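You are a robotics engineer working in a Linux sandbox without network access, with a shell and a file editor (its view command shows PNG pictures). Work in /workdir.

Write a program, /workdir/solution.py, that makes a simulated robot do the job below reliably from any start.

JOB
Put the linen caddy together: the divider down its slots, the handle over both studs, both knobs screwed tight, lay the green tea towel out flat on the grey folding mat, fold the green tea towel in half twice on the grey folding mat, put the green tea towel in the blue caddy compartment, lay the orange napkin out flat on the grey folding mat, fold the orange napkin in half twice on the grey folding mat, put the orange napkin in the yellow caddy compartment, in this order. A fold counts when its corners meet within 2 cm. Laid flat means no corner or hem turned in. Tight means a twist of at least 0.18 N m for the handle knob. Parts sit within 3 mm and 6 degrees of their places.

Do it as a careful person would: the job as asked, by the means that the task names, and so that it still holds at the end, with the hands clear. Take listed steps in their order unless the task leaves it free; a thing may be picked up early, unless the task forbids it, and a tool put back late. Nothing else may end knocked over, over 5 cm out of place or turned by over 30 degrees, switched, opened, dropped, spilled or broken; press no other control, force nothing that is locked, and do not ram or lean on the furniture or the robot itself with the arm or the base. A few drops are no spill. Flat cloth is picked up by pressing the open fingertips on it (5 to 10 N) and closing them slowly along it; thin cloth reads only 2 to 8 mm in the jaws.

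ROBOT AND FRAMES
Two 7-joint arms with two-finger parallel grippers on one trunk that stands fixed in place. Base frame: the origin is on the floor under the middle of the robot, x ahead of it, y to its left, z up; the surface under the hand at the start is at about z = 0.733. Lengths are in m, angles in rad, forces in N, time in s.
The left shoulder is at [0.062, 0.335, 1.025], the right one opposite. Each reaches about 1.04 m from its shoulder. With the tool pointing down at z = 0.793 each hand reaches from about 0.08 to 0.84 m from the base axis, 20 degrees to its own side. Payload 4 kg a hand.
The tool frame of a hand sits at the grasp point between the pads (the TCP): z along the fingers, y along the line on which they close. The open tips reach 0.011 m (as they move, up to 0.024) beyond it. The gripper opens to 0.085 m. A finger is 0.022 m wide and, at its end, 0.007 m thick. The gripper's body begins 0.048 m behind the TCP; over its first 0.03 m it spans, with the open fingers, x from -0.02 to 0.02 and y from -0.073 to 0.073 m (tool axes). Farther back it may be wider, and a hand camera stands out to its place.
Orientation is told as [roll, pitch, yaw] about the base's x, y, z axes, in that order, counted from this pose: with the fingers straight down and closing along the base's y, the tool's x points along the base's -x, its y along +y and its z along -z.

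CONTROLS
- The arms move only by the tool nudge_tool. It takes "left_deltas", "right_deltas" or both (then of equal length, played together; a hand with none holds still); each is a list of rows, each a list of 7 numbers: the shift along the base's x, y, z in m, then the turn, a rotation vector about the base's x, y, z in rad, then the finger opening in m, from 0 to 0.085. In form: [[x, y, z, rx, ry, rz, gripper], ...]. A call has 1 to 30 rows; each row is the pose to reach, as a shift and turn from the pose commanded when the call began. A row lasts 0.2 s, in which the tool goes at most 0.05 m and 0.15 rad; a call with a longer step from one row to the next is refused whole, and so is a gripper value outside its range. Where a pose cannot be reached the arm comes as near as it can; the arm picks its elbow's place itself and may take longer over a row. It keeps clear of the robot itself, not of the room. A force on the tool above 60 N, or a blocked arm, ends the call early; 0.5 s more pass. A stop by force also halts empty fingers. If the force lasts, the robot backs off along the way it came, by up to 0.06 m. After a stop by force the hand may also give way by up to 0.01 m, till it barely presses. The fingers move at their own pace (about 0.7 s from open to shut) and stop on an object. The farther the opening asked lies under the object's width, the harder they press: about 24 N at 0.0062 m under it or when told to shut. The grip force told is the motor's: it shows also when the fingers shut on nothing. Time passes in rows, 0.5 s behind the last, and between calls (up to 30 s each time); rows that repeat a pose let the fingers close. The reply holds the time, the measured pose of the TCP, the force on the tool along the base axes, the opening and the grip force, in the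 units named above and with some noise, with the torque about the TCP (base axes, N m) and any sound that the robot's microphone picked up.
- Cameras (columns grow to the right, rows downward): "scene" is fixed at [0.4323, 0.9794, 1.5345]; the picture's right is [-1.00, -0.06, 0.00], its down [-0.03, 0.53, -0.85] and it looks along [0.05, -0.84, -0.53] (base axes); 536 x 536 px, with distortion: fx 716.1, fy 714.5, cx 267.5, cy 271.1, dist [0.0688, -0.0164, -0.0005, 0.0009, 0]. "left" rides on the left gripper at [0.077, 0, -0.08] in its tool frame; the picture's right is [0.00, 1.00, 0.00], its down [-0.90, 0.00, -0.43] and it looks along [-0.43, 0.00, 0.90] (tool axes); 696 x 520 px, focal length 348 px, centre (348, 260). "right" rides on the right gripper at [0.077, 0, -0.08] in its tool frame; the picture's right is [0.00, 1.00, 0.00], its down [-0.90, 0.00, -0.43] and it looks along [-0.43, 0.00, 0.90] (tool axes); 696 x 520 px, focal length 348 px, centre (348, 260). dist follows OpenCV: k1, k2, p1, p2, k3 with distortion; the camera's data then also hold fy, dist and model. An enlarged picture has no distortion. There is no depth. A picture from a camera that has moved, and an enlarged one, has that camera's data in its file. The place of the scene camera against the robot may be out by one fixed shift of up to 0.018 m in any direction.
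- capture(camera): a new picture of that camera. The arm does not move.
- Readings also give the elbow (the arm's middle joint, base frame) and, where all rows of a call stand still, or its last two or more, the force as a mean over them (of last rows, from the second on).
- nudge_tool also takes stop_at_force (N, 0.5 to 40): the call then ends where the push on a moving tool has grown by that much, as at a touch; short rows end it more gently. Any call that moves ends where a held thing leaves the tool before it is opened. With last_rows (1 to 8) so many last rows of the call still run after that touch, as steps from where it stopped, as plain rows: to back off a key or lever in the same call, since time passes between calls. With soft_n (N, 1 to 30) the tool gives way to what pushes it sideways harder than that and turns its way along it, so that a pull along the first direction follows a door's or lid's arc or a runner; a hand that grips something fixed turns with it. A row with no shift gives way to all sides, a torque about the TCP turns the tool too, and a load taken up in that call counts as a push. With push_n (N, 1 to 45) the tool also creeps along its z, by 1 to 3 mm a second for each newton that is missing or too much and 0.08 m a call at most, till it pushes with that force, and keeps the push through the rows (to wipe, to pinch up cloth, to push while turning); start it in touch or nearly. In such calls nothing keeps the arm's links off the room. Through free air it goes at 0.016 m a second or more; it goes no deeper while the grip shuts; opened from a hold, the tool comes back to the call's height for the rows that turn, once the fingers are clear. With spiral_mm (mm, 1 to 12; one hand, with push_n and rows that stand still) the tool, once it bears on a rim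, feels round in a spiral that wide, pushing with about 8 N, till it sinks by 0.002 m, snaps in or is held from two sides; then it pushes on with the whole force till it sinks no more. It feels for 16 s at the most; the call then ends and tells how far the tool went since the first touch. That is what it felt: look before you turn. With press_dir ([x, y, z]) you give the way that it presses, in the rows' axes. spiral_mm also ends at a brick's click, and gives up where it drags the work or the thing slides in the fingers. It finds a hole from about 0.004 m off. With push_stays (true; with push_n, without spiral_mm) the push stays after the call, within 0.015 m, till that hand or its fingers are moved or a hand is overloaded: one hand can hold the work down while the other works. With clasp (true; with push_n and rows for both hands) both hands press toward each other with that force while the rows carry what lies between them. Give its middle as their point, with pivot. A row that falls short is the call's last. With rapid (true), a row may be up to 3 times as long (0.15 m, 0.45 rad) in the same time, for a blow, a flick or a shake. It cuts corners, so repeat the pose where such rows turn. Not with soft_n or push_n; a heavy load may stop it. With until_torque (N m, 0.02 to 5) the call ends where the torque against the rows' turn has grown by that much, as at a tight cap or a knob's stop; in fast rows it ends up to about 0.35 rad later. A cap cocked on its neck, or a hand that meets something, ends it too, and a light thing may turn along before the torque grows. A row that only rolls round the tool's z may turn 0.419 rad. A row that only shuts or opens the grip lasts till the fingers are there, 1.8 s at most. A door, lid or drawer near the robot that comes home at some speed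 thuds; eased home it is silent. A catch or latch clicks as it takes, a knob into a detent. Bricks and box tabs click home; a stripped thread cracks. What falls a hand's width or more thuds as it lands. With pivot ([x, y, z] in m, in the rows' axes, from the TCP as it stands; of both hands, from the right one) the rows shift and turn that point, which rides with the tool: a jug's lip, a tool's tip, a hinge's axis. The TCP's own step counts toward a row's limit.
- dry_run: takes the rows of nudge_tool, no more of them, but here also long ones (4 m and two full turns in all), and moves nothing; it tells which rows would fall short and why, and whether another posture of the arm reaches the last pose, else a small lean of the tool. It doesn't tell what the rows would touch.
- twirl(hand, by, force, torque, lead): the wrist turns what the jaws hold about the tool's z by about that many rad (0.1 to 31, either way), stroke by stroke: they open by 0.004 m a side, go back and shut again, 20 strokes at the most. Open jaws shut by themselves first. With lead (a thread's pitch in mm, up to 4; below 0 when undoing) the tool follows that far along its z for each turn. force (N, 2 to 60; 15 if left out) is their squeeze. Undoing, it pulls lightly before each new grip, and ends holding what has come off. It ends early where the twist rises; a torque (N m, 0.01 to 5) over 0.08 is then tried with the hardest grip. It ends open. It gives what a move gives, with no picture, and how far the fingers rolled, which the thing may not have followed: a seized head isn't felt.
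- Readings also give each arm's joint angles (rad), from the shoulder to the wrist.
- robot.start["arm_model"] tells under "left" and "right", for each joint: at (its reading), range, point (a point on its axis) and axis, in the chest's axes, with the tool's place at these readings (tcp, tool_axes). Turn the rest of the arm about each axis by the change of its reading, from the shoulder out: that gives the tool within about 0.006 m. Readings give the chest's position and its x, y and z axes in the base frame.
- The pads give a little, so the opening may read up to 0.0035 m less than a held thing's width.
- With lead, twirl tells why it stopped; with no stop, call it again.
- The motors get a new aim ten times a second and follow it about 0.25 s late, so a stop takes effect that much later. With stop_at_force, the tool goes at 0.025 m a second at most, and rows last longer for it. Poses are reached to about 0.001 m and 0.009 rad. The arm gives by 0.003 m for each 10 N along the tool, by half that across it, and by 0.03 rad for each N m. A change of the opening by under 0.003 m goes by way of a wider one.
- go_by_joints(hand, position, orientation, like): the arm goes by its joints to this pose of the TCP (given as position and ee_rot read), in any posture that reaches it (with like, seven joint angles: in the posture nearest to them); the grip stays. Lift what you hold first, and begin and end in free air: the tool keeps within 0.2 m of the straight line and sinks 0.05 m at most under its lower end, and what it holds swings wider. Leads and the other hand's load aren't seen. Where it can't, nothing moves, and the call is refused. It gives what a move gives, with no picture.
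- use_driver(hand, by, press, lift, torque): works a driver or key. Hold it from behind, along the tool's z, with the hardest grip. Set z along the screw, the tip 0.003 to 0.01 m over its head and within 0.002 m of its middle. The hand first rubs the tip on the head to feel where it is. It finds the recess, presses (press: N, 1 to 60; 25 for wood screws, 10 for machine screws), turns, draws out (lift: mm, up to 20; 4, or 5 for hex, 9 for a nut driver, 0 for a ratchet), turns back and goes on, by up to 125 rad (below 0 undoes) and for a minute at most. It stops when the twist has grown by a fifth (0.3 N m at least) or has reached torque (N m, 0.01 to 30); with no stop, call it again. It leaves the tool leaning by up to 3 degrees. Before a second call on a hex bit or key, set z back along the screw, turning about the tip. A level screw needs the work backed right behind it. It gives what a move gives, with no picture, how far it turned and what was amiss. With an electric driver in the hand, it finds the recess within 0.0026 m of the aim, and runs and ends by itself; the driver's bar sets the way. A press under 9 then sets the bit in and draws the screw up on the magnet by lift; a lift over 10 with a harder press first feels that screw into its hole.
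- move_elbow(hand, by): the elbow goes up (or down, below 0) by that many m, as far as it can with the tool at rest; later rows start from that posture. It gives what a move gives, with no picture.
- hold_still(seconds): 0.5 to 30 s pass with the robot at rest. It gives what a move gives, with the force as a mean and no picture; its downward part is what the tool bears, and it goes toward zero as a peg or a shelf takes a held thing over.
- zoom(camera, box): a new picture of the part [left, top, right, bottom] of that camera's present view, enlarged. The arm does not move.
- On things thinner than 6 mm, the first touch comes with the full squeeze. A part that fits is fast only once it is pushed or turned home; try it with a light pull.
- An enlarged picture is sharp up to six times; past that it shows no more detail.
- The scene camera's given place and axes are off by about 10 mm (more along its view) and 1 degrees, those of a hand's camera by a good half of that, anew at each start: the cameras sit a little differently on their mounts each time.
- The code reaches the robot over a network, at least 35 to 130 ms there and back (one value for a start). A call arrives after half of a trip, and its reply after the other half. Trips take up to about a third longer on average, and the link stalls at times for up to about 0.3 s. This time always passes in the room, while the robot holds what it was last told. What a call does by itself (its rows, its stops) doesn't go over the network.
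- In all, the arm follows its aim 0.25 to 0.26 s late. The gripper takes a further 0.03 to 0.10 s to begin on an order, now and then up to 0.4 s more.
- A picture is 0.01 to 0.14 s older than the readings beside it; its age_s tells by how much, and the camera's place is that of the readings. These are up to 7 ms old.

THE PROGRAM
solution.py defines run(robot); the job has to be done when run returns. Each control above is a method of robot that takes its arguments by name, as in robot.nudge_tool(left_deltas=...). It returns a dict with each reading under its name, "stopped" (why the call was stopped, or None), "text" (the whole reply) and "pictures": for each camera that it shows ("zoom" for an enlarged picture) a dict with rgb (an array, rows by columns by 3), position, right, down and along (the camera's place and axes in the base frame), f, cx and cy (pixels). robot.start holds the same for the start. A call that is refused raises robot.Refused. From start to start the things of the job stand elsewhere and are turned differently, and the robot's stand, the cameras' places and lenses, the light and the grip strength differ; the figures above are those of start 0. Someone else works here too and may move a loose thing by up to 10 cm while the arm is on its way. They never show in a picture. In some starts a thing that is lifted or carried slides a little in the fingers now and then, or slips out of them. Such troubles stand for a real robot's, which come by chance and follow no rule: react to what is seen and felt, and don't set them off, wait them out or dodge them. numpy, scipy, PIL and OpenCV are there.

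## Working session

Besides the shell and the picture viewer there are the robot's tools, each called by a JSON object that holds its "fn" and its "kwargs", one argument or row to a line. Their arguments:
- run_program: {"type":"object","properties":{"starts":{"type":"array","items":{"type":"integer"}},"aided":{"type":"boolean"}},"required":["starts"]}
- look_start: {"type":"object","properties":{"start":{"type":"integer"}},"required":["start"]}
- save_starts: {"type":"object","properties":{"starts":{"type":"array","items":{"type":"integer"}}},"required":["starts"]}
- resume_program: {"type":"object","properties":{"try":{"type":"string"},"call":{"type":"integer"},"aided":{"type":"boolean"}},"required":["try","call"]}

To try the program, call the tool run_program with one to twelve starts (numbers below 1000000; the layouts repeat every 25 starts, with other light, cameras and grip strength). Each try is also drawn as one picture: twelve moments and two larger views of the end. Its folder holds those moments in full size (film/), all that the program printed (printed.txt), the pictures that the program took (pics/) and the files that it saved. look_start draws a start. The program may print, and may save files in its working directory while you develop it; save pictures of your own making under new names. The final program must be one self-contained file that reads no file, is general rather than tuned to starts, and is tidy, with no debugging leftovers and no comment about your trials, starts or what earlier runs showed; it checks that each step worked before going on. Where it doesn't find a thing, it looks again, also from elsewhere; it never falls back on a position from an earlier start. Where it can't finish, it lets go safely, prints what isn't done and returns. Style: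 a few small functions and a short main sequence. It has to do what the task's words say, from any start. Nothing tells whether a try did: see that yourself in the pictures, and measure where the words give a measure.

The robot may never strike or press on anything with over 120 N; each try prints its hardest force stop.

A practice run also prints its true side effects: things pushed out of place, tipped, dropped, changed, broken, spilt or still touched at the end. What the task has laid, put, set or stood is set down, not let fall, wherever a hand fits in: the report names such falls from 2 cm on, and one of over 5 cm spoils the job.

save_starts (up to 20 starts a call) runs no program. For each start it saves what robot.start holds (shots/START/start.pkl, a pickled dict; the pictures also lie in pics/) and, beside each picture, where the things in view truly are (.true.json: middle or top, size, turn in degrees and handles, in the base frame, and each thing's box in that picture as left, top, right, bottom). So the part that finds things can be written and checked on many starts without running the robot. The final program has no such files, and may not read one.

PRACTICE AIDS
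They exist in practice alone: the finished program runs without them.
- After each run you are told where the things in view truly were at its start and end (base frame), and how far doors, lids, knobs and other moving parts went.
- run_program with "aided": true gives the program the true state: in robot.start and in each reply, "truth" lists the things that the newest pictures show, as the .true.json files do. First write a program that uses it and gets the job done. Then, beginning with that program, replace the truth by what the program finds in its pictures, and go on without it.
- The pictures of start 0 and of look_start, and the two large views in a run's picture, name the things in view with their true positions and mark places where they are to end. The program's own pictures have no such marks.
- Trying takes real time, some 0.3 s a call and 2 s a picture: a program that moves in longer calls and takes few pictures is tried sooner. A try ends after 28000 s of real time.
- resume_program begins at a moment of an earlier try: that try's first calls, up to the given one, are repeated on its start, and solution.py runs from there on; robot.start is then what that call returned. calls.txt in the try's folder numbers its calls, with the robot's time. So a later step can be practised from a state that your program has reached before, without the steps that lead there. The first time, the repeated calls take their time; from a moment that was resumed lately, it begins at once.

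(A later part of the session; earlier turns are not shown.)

{"fn": "run_program", "kwargs": {
  "starts": [100,101,102,107,109,110,111,113,115,116,118,122],
  "aided": true
}}

```text
start 100: the program ran to its end; ended at 1303 s after 572 calls; force stops 0; side effects: none; picture: runs/112_start100/film.png
truly, at the start (base frame, m): caddy divider middle [0.62, -0.285, 0.761], turned -97.0 degrees; caddy handle middle [0.44, -0.12, 0.741], turned 177.0 degrees; handle knob middle [0.746, -0.272, 0.744], turned -176.0 degrees; handle knob middle [0.509, -0.248, 0.744], turned 71.0 degrees; green tea towel middle [0.402, 0.168, 0.746], its own corners [[0.376, 0.258, 0.731], [0.34, 0.185, 0.733], [0.513, 0.074, 0.731], [0.547, 0.149, 0.732]], 29% lying open; grey folding mat top [0.55, -0.185, 0.733], turned -90.0 degrees; blue caddy compartment top [0.429, -0.545, 0.736], turned -90.0 degrees; orange napkin middle [0.663, 0.147, 0.747], its own corners [[0.707, 0.174, 0.731], [0.751, 0.106, 0.731], [0.601, 0.043, 0.731], [0.611, 0.263, 0.731]], 33% lying open; yellow caddy compartment top [0.672, -0.545, 0.736], turned -90.0 degrees; linen caddy middle [0.54, -0.545, 0.805], turned -90.0 degrees; fountain tower middle [0.49, 0.378, 0.797], turned -90.0 degrees; fountain auger middle [0.585, 0.398, 0.819], turned -90.0 degrees; small tier middle [0.375, 0.393, 0.743], turned -90.0 degrees; peg stand middle [0.585, 0.398, 0.741], turned -90.0 degrees
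truly, at the end (base frame, m): caddy divider middle [0.201, -0.653, 0.737], turned -90.0 degrees; caddy handle middle [0.56, -0.544, 0.858], turned 90.0 degrees; handle knob middle [0.56, -0.662, 0.883], turned -176.0 degrees; handle knob middle [0.56, -0.428, 0.883], turned 73.0 degrees; green tea towel middle [0.581, -0.162, 0.736], its own corners [[0.392, -0.325, 0.734], [0.362, -0.034, 0.734], [0.758, 0.0, 0.75], [0.782, -0.284, 0.746]], 96% lying open; grey folding mat top [0.55, -0.185, 0.733], turned -90.0 degrees; blue caddy compartment top [0.429, -0.544, 0.736], turned -90.0 degrees; orange napkin middle [0.581, 0.025, 0.744], its own corners [[0.577, -0.032, 0.735], [0.521, 0.114, 0.737], [0.503, -0.087, 0.735], [0.678, -0.022, 0.736]], 32% lying open; yellow caddy compartment top [0.672, -0.545, 0.736], turned -90.0 degrees; linen caddy middle [0.54, -0.545, 0.805], turned -90.0 degrees; fountain auger middle [0.585, 0.398, 0.819], turned -90.0 degrees; peg stand middle [0.585, 0.398, 0.741], turned -90.0 degrees

start 101: the program ran to its end; ended at 1403 s after 599 calls; force stops 0; side effects: none; picture: runs/112_start101/film.png
truly, at the start (base frame, m): caddy divider middle [0.493, -0.099, 0.761], turned -91.0 degrees; caddy handle middle [0.757, -0.306, 0.741], turned -20.0 degrees; handle knob middle [0.567, -0.368, 0.744], turned -116.0 degrees; handle knob middle [0.688, -0.186, 0.744], turned 131.0 degrees; green tea towel middle [0.49, 0.17, 0.748], its own corners [[0.483, 0.249, 0.731], [0.437, 0.199, 0.742], [0.561, 0.04, 0.734], [0.613, 0.138, 0.731]], 28% lying open; grey folding mat top [0.65, -0.185, 0.733], turned -90.0 degrees; blue caddy compartment top [0.529, -0.545, 0.736], turned -90.0 degrees; orange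 napkin middle [0.811, 0.152, 0.746], its own corners [[0.842, 0.184, 0.731], [0.9, 0.121, 0.731], [0.824, 0.076, 0.731], [0.718, 0.269, 0.731]], 35% lying open; yellow caddy compartment top [0.772, -0.545, 0.736], turned -90.0 degrees; fountain tower middle [0.59, 0.378, 0.797], turned -90.0 degrees; fountain auger middle [0.685, 0.398, 0.819], turned -90.0 degrees; small tier middle [0.475, 0.393, 0.743], turned -90.0 degrees; linen caddy middle [0.64, -0.545, 0.805], turned -90.0 degrees; peg stand middle [0.685, 0.398, 0.741], turned -90.0 degrees; medium tier middle [0.575, 0.483, 0.743], turned -90.0 degrees
truly, at the end (base frame, m): caddy divider middle [0.655, -0.542, 0.764], turned -91.0 degrees; caddy handle middle [0.655, -0.542, 0.858], turned -91.0 degrees; handle knob middle [0.653, -0.659, 0.883], turned -117.0 degrees; handle knob middle [0.657, -0.425, 0.883], turned 134.0 degrees; green tea towel middle [0.528, -0.566, 0.741], its own corners [[0.426, -0.496, 0.737], [0.422, -0.542, 0.752], [0.432, -0.495, 0.741], [0.424, -0.512, 0.738]], 26% lying open; grey folding mat top [0.65, -0.185, 0.733], turned -90.0 degrees; blue caddy compartment top [0.524, -0.54, 0.736], turned -91.0 degrees; orange napkin middle [0.544, -0.145, 0.736], its own corners [[0.696, -0.28, 0.735], [0.413, -0.297, 0.744], [0.383, 0.005, 0.739], [0.677, -0.013, 0.75]], 91% lying open; yellow caddy compartment top [0.767, -0.545, 0.736], turned -91.0 degrees; linen caddy middle [0.635, -0.542, 0.805], turned -91.0 degrees; fountain tower middle [0.59, 0.378, 0.797], turned -90.0 degrees; fountain auger middle [0.685, 0.398, 0.819], turned -90.0 degrees; peg stand middle [0.685, 0.398, 0.741], turned -90.0 degrees

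start 102: the program ran to its end; ended at 1802 s after 796 calls; force stops 116, the hardest at 71 N; side effects: none; picture: runs/112_start102/film.png
truly, at the start (base frame, m): caddy divider middle [0.679, -0.309, 0.761], turned 57.0 degrees; caddy handle middle [0.465, -0.231, 0.741], turned -172.0 degrees; handle knob middle [0.453, -0.334, 0.744], turned 157.0 degrees; handle knob middle [0.592, -0.12, 0.744], turned 13.0 degrees; green tea towel middle [0.382, 0.197, 0.746], its own corners [[0.362, 0.276, 0.731], [0.37, 0.191, 0.731], [0.481, 0.103, 0.731], [0.528, 0.169, 0.732]], 28% lying open; grey folding mat top [0.55, -0.185, 0.733], turned -90.0 degrees; blue caddy compartment top [0.428, -0.545, 0.736], turned -90.0 degrees; orange napkin middle [0.668, 0.142, 0.747], its own corners [[0.712, 0.17, 0.73], [0.757, 0.099, 0.731], [0.667, 0.044, 0.731], [0.588, 0.252, 0.731]], 27% lying open; yellow caddy compartment top [0.671, -0.545, 0.736], turned -90.0 degrees; linen caddy middle [0.54, -0.545, 0.805], turned -90.0 degrees; fountain tower middle [0.49, 0.378, 0.797], turned -90.0 degrees; fountain auger middle [0.585, 0.397, 0.819], turned -90.0 degrees; peg stand middle [0.585, 0.397, 0.741], turned -90.0 degrees; small tier middle [0.375, 0.393, 0.743], turned -90.0 degrees
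truly, at the end (base frame, m): caddy divider middle [0.56, -0.548, 0.764], turned 90.0 degrees; caddy handle middle [0.56, -0.549, 0.858], turned -90.0 degrees; handle knob middle [0.56, -0.665, 0.883], turned 157.0 degrees; handle knob middle [0.561, -0.431, 0.883], turned 14.0 degrees; green tea towel middle [0.578, -0.178, 0.735], its own corners [[0.809, -0.271, 0.74], [0.747, 0.003, 0.734], [0.34, -0.08, 0.734], [0.49, -0.27, 0.734]], 93% lying open; grey folding mat top [0.55, -0.185, 0.733], turned -90.0 degrees; blue caddy compartment top [0.429, -0.547, 0.736], turned -90.0 degrees; orange napkin middle [0.668, 0.143, 0.747], its own corners [[0.712, 0.17, 0.73], [0.757, 0.099, 0.731], [0.667, 0.042, 0.731], [0.588, 0.252, 0.731]], 28% lying open; yellow caddy compartment top [0.672, -0.549, 0.736], turned -90.0 degrees; linen caddy middle [0.54, -0.548, 0.805], turned -90.0 degrees

start 107: the program ran to its end; ended at 1597 s after 724 calls; force stops 0; side effects: none; picture: runs/112_start107/film.png
truly, at the start (base frame, m): caddy divider middle [0.564, -0.271, 0.761], turned -97.0 degrees; caddy handle middle [0.43, -0.231, 0.741], turned -78.0 degrees; handle knob middle [0.334, -0.358, 0.744], turned -124.0 degrees; handle knob middle [0.668, -0.239, 0.744], turned 10.0 degrees; green tea towel middle [0.318, 0.119, 0.748], its own corners [[0.287, 0.209, 0.731], [0.264, 0.139, 0.733], [0.431, 0.074, 0.731], [0.446, 0.096, 0.734]], 25% lying open; grey folding mat top [0.5, -0.185, 0.733], turned -90.0 degrees; blue caddy compartment top [0.379, -0.545, 0.736], turned -90.0 degrees; orange napkin middle [0.617, 0.185, 0.747], its own corners [[0.651, 0.217, 0.73], [0.685, 0.138, 0.741], [0.636, 0.083, 0.736], [0.532, 0.274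, 0.73]], 26% lying open; yellow caddy compartment top [0.622, -0.545, 0.736], turned -90.0 degrees; linen caddy middle [0.49, -0.545, 0.805], turned -90.0 degrees; fountain tower middle [0.44, 0.378, 0.797], turned -90.0 degrees; fountain auger middle [0.535, 0.398, 0.819], turned -90.0 degrees
truly, at the end (base frame, m): caddy divider middle [0.51, -0.549, 0.764], turned -91.0 degrees; caddy handle middle [0.509, -0.548, 0.858], turned -92.0 degrees; handle knob middle [0.507, -0.665, 0.883], turned -126.0 degrees; handle knob middle [0.512, -0.431, 0.883], turned 14.0 degrees; green tea towel middle [0.373, -0.568, 0.741], its own corners [[0.271, -0.512, 0.739], [0.278, -0.509, 0.749], [0.268, -0.508, 0.756], [0.27, -0.513, 0.737]], 26% lying open; grey folding mat top [0.5, -0.185, 0.733], turned -90.0 degrees; blue caddy compartment top [0.378, -0.545, 0.736], turned -91.0 degrees; orange napkin middle [0.489, -0.1, 0.738], its own corners [[0.364, 0.035, 0.734], [0.496, -0.096, 0.734], [0.547, -0.287, 0.734], [0.45, -0.121, 0.734]], 43% lying open; yellow caddy compartment top [0.621, -0.551, 0.736], turned -91.0 degrees; fountain tower middle [0.44, 0.378, 0.797], turned -90.0 degrees; small tier middle [0.325, 0.393, 0.743], turned -90.0 degrees; fountain auger middle [0.535, 0.398, 0.819], turned -90.0 degrees; peg stand middle [0.535, 0.398, 0.741], turned -90.0 degrees; medium tier middle [0.425, 0.483, 0.743], turned -90.0 degrees; fountain crown middle [0.3, 0.498, 0.742], turned -90.0 degrees

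start 109: the program ran to its end; ended at 1101 s after 480 calls; force stops 0; side effects: none; picture: runs/112_start109/film.png
truly, at the start (base frame, m): caddy divider middle [0.718, -0.275, 0.761], turned 72.0 degrees; caddy handle middle [0.589, -0.363, 0.741], turned -67.0 degrees; handle knob middle [0.374, -0.433, 0.744], turned -52.0 degrees; handle knob middle [0.489, -0.448, 0.744], turned -150.0 degrees; green tea towel middle [0.375, 0.083, 0.747], its own corners [[0.39, 0.169, 0.731], [0.328, 0.125, 0.741], [0.415, -0.046, 0.731], [0.496, 0.021, 0.731]], 27% lying open; grey folding mat top [0.55, -0.285, 0.733], turned -90.0 degrees; blue caddy compartment top [0.429, -0.645, 0.736], turned -90.0 degrees; orange napkin middle [0.705, 0.073, 0.749], its own corners [[0.728, 0.104, 0.731], [0.787, 0.076, 0.76], [0.766, 0.039, 0.745], [0.589, 0.104, 0.731]], 27% lying open; yellow caddy compartment top [0.672, -0.645, 0.736], turned -90.0 degrees; fountain tower middle [0.49, 0.278, 0.797], turned -90.0 degrees; fountain auger middle [0.585, 0.298, 0.819], turned -90.0 degrees; linen caddy middle [0.54, -0.645, 0.805], turned -90.0 degrees; peg stand middle [0.585, 0.298, 0.741], turned -90.0 degrees; small tier middle [0.375, 0.293, 0.743], turned -90.0 degrees
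truly, at the end (base frame, m): caddy divider middle [0.561, -0.64, 0.764], turned 92.0 degrees; caddy handle middle [0.561, -0.641, 0.858], turned -88.0 degrees; handle knob middle [0.564, -0.757, 0.883], turned -48.0 degrees; handle knob middle [0.557, -0.524, 0.883], turned -149.0 degrees; green tea towel middle [0.427, -0.68, 0.741], its own corners [[0.32, -0.627, 0.737], [0.334, -0.624, 0.758], [0.326, -0.614, 0.738], [0.318, -0.633, 0.738]], 25% lying open; grey folding mat top [0.55, -0.285, 0.733], turned -90.0 degrees; blue caddy compartment top [0.429, -0.644, 0.736], turned -88.0 degrees; orange napkin middle [0.69, -0.665, 0.74], its own corners [[0.62, -0.589, 0.738], [0.602, -0.613, 0.737], [0.603, -0.612, 0.737], [0.619, -0.587, 0.737]], 26% lying open; yellow caddy compartment top [0.672, -0.637, 0.736], turned -88.0 degrees; linen caddy middle [0.54, -0.641, 0.805], turned -88.0 degrees; fountain crown middle [0.35, 0.398, 0.742], turned -90.0 degrees; tier spacer middle [0.34, 0.493, 0.738], turned -90.0 degrees; fountain tower middle [0.49, 0.278, 0.797], turned -90.0 degrees; fountain base middle [0.49, 0.533, 0.772], turned -90.0 degrees

start 110: the program ran to its end; ended at 1346 s after 564 calls; force stops 0; side effects: none; picture: runs/112_start110/film.png
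truly, at the start (base frame, m): caddy divider middle [0.669, -0.222, 0.761], turned -98.0 degrees; caddy handle middle [0.351, -0.268, 0.741], turned 26.0 degrees; handle knob middle [0.547, -0.177, 0.744], turned -60.0 degrees; handle knob middle [0.58, -0.323, 0.744], turned 107.0 degrees; green tea towel middle [0.354, 0.13, 0.749], its own corners [[0.335, 0.211, 0.731], [0.299, 0.15, 0.731], [0.44, 0.029, 0.734], [0.48, 0.099, 0.732]], 25% lying open; grey folding mat top [0.5, -0.185, 0.733], turned -90.0 degrees; blue caddy compartment top [0.379, -0.545, 0.736], turned -90.0 degrees; orange napkin middle [0.65, 0.161, 0.745], its own corners [[0.683, 0.185, 0.73], [0.725, 0.114, 0.736], [0.726, 0.14, 0.743], [0.56, 0.262, 0.731]], 28% lying open; yellow caddy compartment top [0.622, -0.545, 0.736], turned -90.0 degrees; linen caddy middle [0.49, -0.545, 0.805], turned -90.0 degrees; fountain tower middle [0.44, 0.378, 0.797], turned -90.0 degrees
truly, at the end (base frame, m): caddy divider middle [0.508, -0.546, 0.764], turned -91.0 degrees; caddy handle middle [0.508, -0.547, 0.858], turned 89.0 degrees; handle knob middle [0.506, -0.663, 0.883], turned -61.0 degrees; handle knob middle [0.51, -0.429, 0.883], turned 106.0 degrees; green tea towel middle [0.364, -0.555, 0.74], its own corners [[0.267, -0.474, 0.743], [0.268, -0.494, 0.739], [0.268, -0.494, 0.737], [0.265, -0.475, 0.744]], 27% lying open; grey folding mat top [0.5, -0.185, 0.733], turned -90.0 degrees; blue caddy compartment top [0.377, -0.543, 0.736], turned -91.0 degrees; orange napkin middle [0.616, -0.196, 0.741], its own corners [[0.703, -0.267, 0.742], [0.485, -0.206, 0.734], [0.665, 0.007, 0.749], [0.527, -0.219, 0.735]], 38% lying open; linen caddy middle [0.488, -0.545, 0.805],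 turned -91.0 degrees; fountain auger middle [0.535, 0.398, 0.819], turned -90.0 degrees; peg stand middle [0.535, 0.398, 0.741], turned -90.0 degrees; fountain tower middle [0.44, 0.378, 0.797], turned -90.0 degrees

start 111: the program ran to its end; ended at 1388 s after 607 calls; force stops 4, the hardest at 61 N; side effects: none; picture: runs/112_start111/film.png
truly, at the start (base frame, m): caddy divider middle [0.327, -0.205, 0.761], turned 87.0 degrees; caddy handle middle [0.584, -0.222, 0.741], turned 6.0 degrees; handle knob middle [0.362, -0.456, 0.744], turned 138.0 degrees; handle knob middle [0.505, -0.376, 0.744], turned 36.0 degrees; green tea towel middle [0.294, 0.027, 0.747], its own corners [[0.287, 0.116, 0.731], [0.251, 0.057, 0.733], [0.389, -0.057, 0.734], [0.313, 0.005, 0.781]], 26% lying open; grey folding mat top [0.5, -0.285, 0.733], turned -90.0 degrees; blue caddy compartment top [0.378, -0.645, 0.736], turned -90.0 degrees; orange napkin middle [0.58, 0.085, 0.746], its own corners [[0.623, 0.095, 0.732], [0.668, 0.046, 0.734], [0.582, -0.029, 0.731], [0.518, 0.2, 0.732]], 31% lying open; yellow caddy compartment top [0.621, -0.645, 0.736], turned -90.0 degrees; linen caddy middle [0.49, -0.645, 0.805], turned -90.0 degrees; fountain tower middle [0.44, 0.278, 0.797], turned -90.0 degrees; fountain auger middle [0.535, 0.297, 0.819], turned -90.0 degrees
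truly, at the end (base frame, m): caddy divider middle [0.551, -0.638, 0.764], turned 87.0 degrees; caddy handle middle [0.551, -0.638, 0.858], turned 87.0 degrees; handle knob middle [0.546, -0.756, 0.883], turned 135.0 degrees; handle knob middle [0.557, -0.522, 0.883], turned -18.0 degrees; green tea towel middle [0.579, -0.269, 0.738], its own corners [[0.516, -0.236, 0.741], [0.663, -0.052, 0.753], [0.367, -0.298, 0.734], [0.57, -0.485, 0.734]], 66% lying open; grey folding mat top [0.5, -0.285, 0.733], turned -90.0 degrees; blue caddy compartment top [0.42, -0.633, 0.736], turned -93.0 degrees; orange napkin middle [0.58, 0.078, 0.743], its own corners [[0.625, 0.094, 0.731], [0.668, 0.048, 0.732], [0.592, -0.042, 0.733], [0.504, 0.188, 0.732]], 34% lying open; yellow caddy compartment top [0.663, -0.644, 0.736], turned -93.0 degrees; linen caddy middle [0.531, -0.638, 0.805], turned -93.0 degrees; fountain auger middle [0.535, 0.297, 0.819], turned -90.0 degrees; peg stand middle [0.535, 0.297, 0.741], turned -90.0 degrees; fountain tower middle [0.44, 0.278, 0.797], turned -90.0 degrees

start 113: the program ran to its end; ended at 1374 s after 620 calls; force stops 0; side effects: none; picture: runs/112_start113/film.png
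truly, at the start (base frame, m): caddy divider middle [0.807, -0.251, 0.761], turned 108.0 degrees; caddy handle middle [0.673, -0.198, 0.741], turned -82.0 degrees; handle knob middle [0.495, -0.312, 0.744], turned 7.0 degrees; handle knob middle [0.539, -0.108, 0.744], turned -45.0 degrees; green tea towel middle [0.46, 0.109, 0.749], its own corners [[0.414, 0.198, 0.731], [0.39, 0.12, 0.735], [0.566, 0.042, 0.734], [0.525, 0.144, 0.746]], 26% lying open; grey folding mat top [0.6, -0.185, 0.733], turned -90.0 degrees; blue caddy compartment top [0.479, -0.545, 0.736], turned -90.0 degrees; orange napkin middle [0.727, 0.17, 0.747], its own corners [[0.776, 0.181, 0.731], [0.76, 0.088, 0.766], [0.756, 0.096, 0.74], [0.664, 0.256, 0.731]], 25% lying open; yellow caddy compartment top [0.722, -0.545, 0.736], turned -90.0 degrees; fountain tower middle [0.54, 0.378, 0.797], turned -90.0 degrees; linen caddy middle [0.59, -0.545, 0.805], turned -90.0 degrees; small tier middle [0.425, 0.393, 0.743], turned -90.0 degrees; fountain auger middle [0.635, 0.398, 0.819], turned -90.0 degrees
truly, at the end (base frame, m): caddy divider middle [0.613, -0.545, 0.764], turned 90.0 degrees; caddy handle middle [0.613, -0.545, 0.858], turned -90.0 degrees; handle knob middle [0.612, -0.662, 0.883], turned 7.0 degrees; handle knob middle [0.613, -0.428, 0.883], turned -45.0 degrees; green tea towel middle [0.473, -0.565, 0.74], its own corners [[0.368, -0.509, 0.742], [0.373, -0.497, 0.738], [0.37, -0.499, 0.743], [0.37, -0.512, 0.74]], 25% lying open; grey folding mat top [0.6, -0.185, 0.733], turned -90.0 degrees; blue caddy compartment top [0.481, -0.544, 0.736], turned -90.0 degrees; orange napkin middle [0.533, -0.158, 0.735], its own corners [[0.456, -0.316, 0.738], [0.455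, -0.307, 0.736], [0.472, 0.003, 0.734], [0.469, -0.01, 0.75]], 51% lying open; linen caddy middle [0.592, -0.545, 0.805], turned -90.0 degrees; fountain tower middle [0.54, 0.378, 0.797], turned -90.0 degrees

start 115: the program ran to its end; ended at 1418 s after 626 calls; force stops 0; side effects: none; picture: runs/112_start115/film.png
truly, at the start (base frame, m): caddy divider middle [0.619, -0.182, 0.761], turned -44.0 degrees; caddy handle middle [0.37, -0.377, 0.741], turned -4.0 degrees; handle knob middle [0.474, -0.316, 0.744], turned -44.0 degrees; handle knob middle [0.348, -0.285, 0.744], turned -94.0 degrees; green tea towel middle [0.368, 0.146, 0.747], its own corners [[0.34, 0.234, 0.731], [0.311, 0.163, 0.734], [0.455, 0.081, 0.731], [0.469, 0.148, 0.731]], 27% lying open; grey folding mat top [0.5, -0.235, 0.733], turned -90.0 degrees; blue caddy compartment top [0.378, -0.595, 0.736], turned -90.0 degrees; orange napkin middle [0.636, 0.104, 0.747], its own corners [[0.688, 0.111, 0.731], [0.719, 0.053, 0.733], [0.629, 0.016, 0.731], [0.563, 0.201, 0.731]], 29% lying open; yellow caddy compartment top [0.621, -0.595, 0.736], turned -90.0 degrees; linen caddy middle [0.49, -0.595, 0.805], turned -90.0 degrees; fountain tower middle [0.44, 0.328, 0.797], turned -90.0 degrees; fountain auger middle [0.535, 0.347, 0.819], turned -90.0 degrees
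truly, at the end (base frame, m): caddy handle middle [0.508, -0.595, 0.858], turned 90.0 degrees; handle knob middle [0.509, -0.478, 0.883], turned -94.0 degrees; green tea towel middle [0.382, -0.627, 0.742], its own corners [[0.277, -0.56, 0.749], [0.271, -0.566, 0.742], [0.269, -0.57, 0.741], [0.408, -0.613, 0.74]], 26% lying open; grey folding mat top [0.5, -0.235, 0.733], turned -90.0 degrees; blue caddy compartment top [0.378, -0.595, 0.736], turned -90.0 degrees; orange napkin middle [0.545, -0.211, 0.736], its own corners [[0.383, -0.055, 0.735], [0.691, -0.074, 0.751], [0.696, -0.301, 0.739], [0.409, -0.357, 0.747]], 88% lying open; yellow caddy compartment top [0.621, -0.595, 0.736], turned -90.0 degrees; linen caddy middle [0.489, -0.595, 0.805], turned -90.0 degrees; fountain auger middle [0.535, 0.347, 0.819], turned -90.0 degrees; peg stand middle [0.535, 0.347, 0.741], turned -90.0 degrees

start 116: the program ran to its end; ended at 1408 s after 613 calls; force stops 0; side effects: none; picture: runs/112_start116/film.png
truly, at the start (base frame, m): caddy divider middle [0.647, -0.26, 0.761], turned -91.0 degrees; caddy handle middle [0.597, -0.21, 0.741], turned 93.0 degrees; handle knob middle [0.383, -0.275, 0.744], turned -29.0 degrees; handle knob middle [0.722, -0.366, 0.744], turned 50.0 degrees; green tea towel middle [0.365, 0.133, 0.748], its own corners [[0.332, 0.211, 0.731], [0.309, 0.149, 0.733], [0.473, 0.052, 0.734], [0.484, 0.158, 0.732]], 28% lying open; grey folding mat top [0.55, -0.185, 0.733], turned -90.0 degrees; blue caddy compartment top [0.428, -0.545, 0.736], turned -90.0 degrees; orange napkin middle [0.638, 0.189, 0.745], its own corners [[0.686, 0.21, 0.731], [0.728, 0.14, 0.731], [0.559, 0.098, 0.731], [0.583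, 0.314, 0.731]], 37% lying open; yellow caddy compartment top [0.671, -0.545, 0.736], turned -90.0 degrees; linen caddy middle [0.54, -0.545, 0.805], turned -90.0 degrees
truly, at the end (base frame, m): caddy divider middle [0.559, -0.546, 0.764], turned -90.0 degrees; caddy handle middle [0.558, -0.546, 0.858], turned 90.0 degrees; handle knob middle [0.559, -0.662, 0.883], turned -28.0 degrees; handle knob middle [0.559, -0.428, 0.883], turned 49.0 degrees; green tea towel middle [0.416, -0.57, 0.741], its own corners [[0.324, -0.507, 0.738], [0.318, -0.516, 0.758], [0.315, -0.49, 0.737], [0.336, -0.526, 0.738]], 27% lying open; grey folding mat top [0.55, -0.185, 0.733], turned -90.0 degrees; blue caddy compartment top [0.427, -0.545, 0.736], turned -90.0 degrees; orange napkin middle [0.638, 0.189, 0.745], its own corners [[0.686, 0.21, 0.731], [0.728, 0.14, 0.731], [0.56, 0.101, 0.731], [0.583, 0.314, 0.731]], 37% lying open; yellow caddy compartment top [0.67, -0.545, 0.736], turned -90.0 degrees; linen caddy middle [0.539, -0.545, 0.805], turned -90.0 degrees; fountain tower middle [0.49, 0.378, 0.797], turned -90.0 degrees; fountain crown middle [0.35, 0.498, 0.742], turned -90.0 degrees; small tier middle [0.375, 0.393, 0.743], turned -90.0 degrees; medium tier middle [0.475, 0.483, 0.743], turned -90.0 degrees; tier spacer middle [0.34, 0.592, 0.738], turned -90.0 degrees; fountain base middle [0.49, 0.633, 0.772], turned -90.0 degrees

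start 118: the program ran to its end; ended at 1336 s after 591 calls; force stops 0; side effects: none; picture: runs/112_start118/film.png
truly, at the start (base frame, m): caddy divider middle [0.667, -0.311, 0.761], turned 86.0 degrees; caddy handle middle [0.563, -0.224, 0.741], turned -112.0 degrees; handle knob middle [0.515, -0.396, 0.744], turned 141.0 degrees; handle knob middle [0.457, -0.306, 0.744], turned 106.0 degrees; green tea towel middle [0.394, 0.093, 0.746], its own corners [[0.374, 0.182, 0.731], [0.339, 0.116, 0.732], [0.481, 0.004, 0.731], [0.53, 0.047, 0.731]], 29% lying open; grey folding mat top [0.55, -0.235, 0.733], turned -90.0 degrees; blue caddy compartment top [0.428, -0.595, 0.736], turned -90.0 degrees; orange napkin middle [0.637, 0.137, 0.749], its own corners [[0.676, 0.165, 0.73], [0.726, 0.102, 0.731], [0.64, 0.072, 0.731], [0.557, 0.252, 0.731]], 31% lying open; yellow caddy compartment top [0.671, -0.595, 0.736], turned -90.0 degrees; fountain tower middle [0.49, 0.328, 0.797], turned -90.0 degrees; fountain auger middle [0.585, 0.347, 0.819], turned -90.0 degrees; linen caddy middle [0.54, -0.595, 0.805], turned -90.0 degrees; peg stand middle [0.585, 0.347, 0.741], turned -90.0 degrees; small tier middle [0.375, 0.343, 0.743], turned -90.0 degrees
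truly, at the end (base frame, m): caddy divider middle [0.558, -0.596, 0.764], turned 90.0 degrees; caddy handle middle [0.559, -0.596, 0.858], turned -90.0 degrees; handle knob middle [0.558, -0.712, 0.883], turned 141.0 degrees; handle knob middle [0.558, -0.478, 0.883], turned 105.0 degrees; green tea towel middle [0.421, -0.618, 0.74], its own corners [[0.327, -0.55, 0.748], [0.322, -0.56, 0.75], [0.316, -0.557, 0.743], [0.337, -0.567, 0.743]], 26% lying open; grey folding mat top [0.55, -0.235, 0.733], turned -90.0 degrees; blue caddy compartment top [0.427, -0.595, 0.736], turned -90.0 degrees; orange napkin middle [0.491, -0.197, 0.735], its own corners [[0.421, -0.043, 0.735], [0.425, -0.346, 0.742], [0.426, -0.354, 0.734], [0.417, -0.043, 0.734]], 50% lying open; yellow caddy compartment top [0.67, -0.595, 0.736], turned -90.0 degrees; linen caddy middle [0.538, -0.595, 0.805], turned -90.0 degrees; fountain tower middle [0.49, 0.328, 0.797], turned -90.0 degrees; fountain auger middle [0.585, 0.347, 0.819], turned -90.0 degrees; peg stand middle [0.585, 0.347, 0.741], turned -90.0 degrees

start 122: the program ran to its end; ended at 1350 s after 583 calls; force stops 0; side effects: none; picture: runs/112_start122/film.png
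truly, at the start (base frame, m): caddy divider middle [0.539, -0.191, 0.761], turned 31.0 degrees; caddy handle middle [0.452, -0.327, 0.741], turned 162.0 degrees; handle knob middle [0.396, -0.172, 0.744], turned 145.0 degrees; handle knob middle [0.504, -0.031, 0.744], turned 61.0 degrees; green tea towel middle [0.417, 0.125, 0.746], its own corners [[0.396, 0.211, 0.731], [0.358, 0.143, 0.733], [0.507, 0.035, 0.734], [0.529, 0.118, 0.732]], 28% lying open; grey folding mat top [0.55, -0.185, 0.733], turned -90.0 degrees; blue caddy compartment top [0.429, -0.545, 0.736], turned -90.0 degrees; orange napkin middle [0.675, 0.166, 0.747], its own corners [[0.712, 0.183, 0.731], [0.766, 0.112, 0.75], [0.638, 0.123, 0.732], [0.638, 0.308, 0.731]], 36% lying open; yellow caddy compartment top [0.672, -0.545, 0.736], turned -90.0 degrees; linen caddy middle [0.54, -0.545, 0.805], turned -90.0 degrees; fountain tower middle [0.49, 0.378, 0.797], turned -90.0 degrees
truly, at the end (base frame, m): caddy divider middle [0.565, -0.545, 0.764], turned 90.0 degrees; caddy handle middle [0.564, -0.545, 0.858], turned 90.0 degrees; handle knob middle [0.565, -0.661, 0.883], turned 143.0 degrees; handle knob middle [0.564, -0.427, 0.883], turned 62.0 degrees; green tea towel middle [0.42, -0.569, 0.741], its own corners [[0.316, -0.504, 0.74], [0.331, -0.517, 0.762], [0.327, -0.495, 0.745], [0.319, -0.514, 0.739]], 26% lying open; grey folding mat top [0.55, -0.185, 0.733], turned -90.0 degrees; blue caddy compartment top [0.433, -0.545, 0.736], turned -90.0 degrees; orange napkin middle [0.477, -0.147, 0.734], its own corners [[0.407, 0.011, 0.734], [0.406, -0.303, 0.735], [0.406, -0.304, 0.734], [0.404, 0.01, 0.734]], 51% lying open; linen caddy middle [0.545, -0.545, 0.805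], turned -90.0 degrees; fountain tower middle [0.49, 0.378, 0.797], turned -90.0 degrees; peg stand middle [0.585, 0.398, 0.741], turned -90.0 degrees
```

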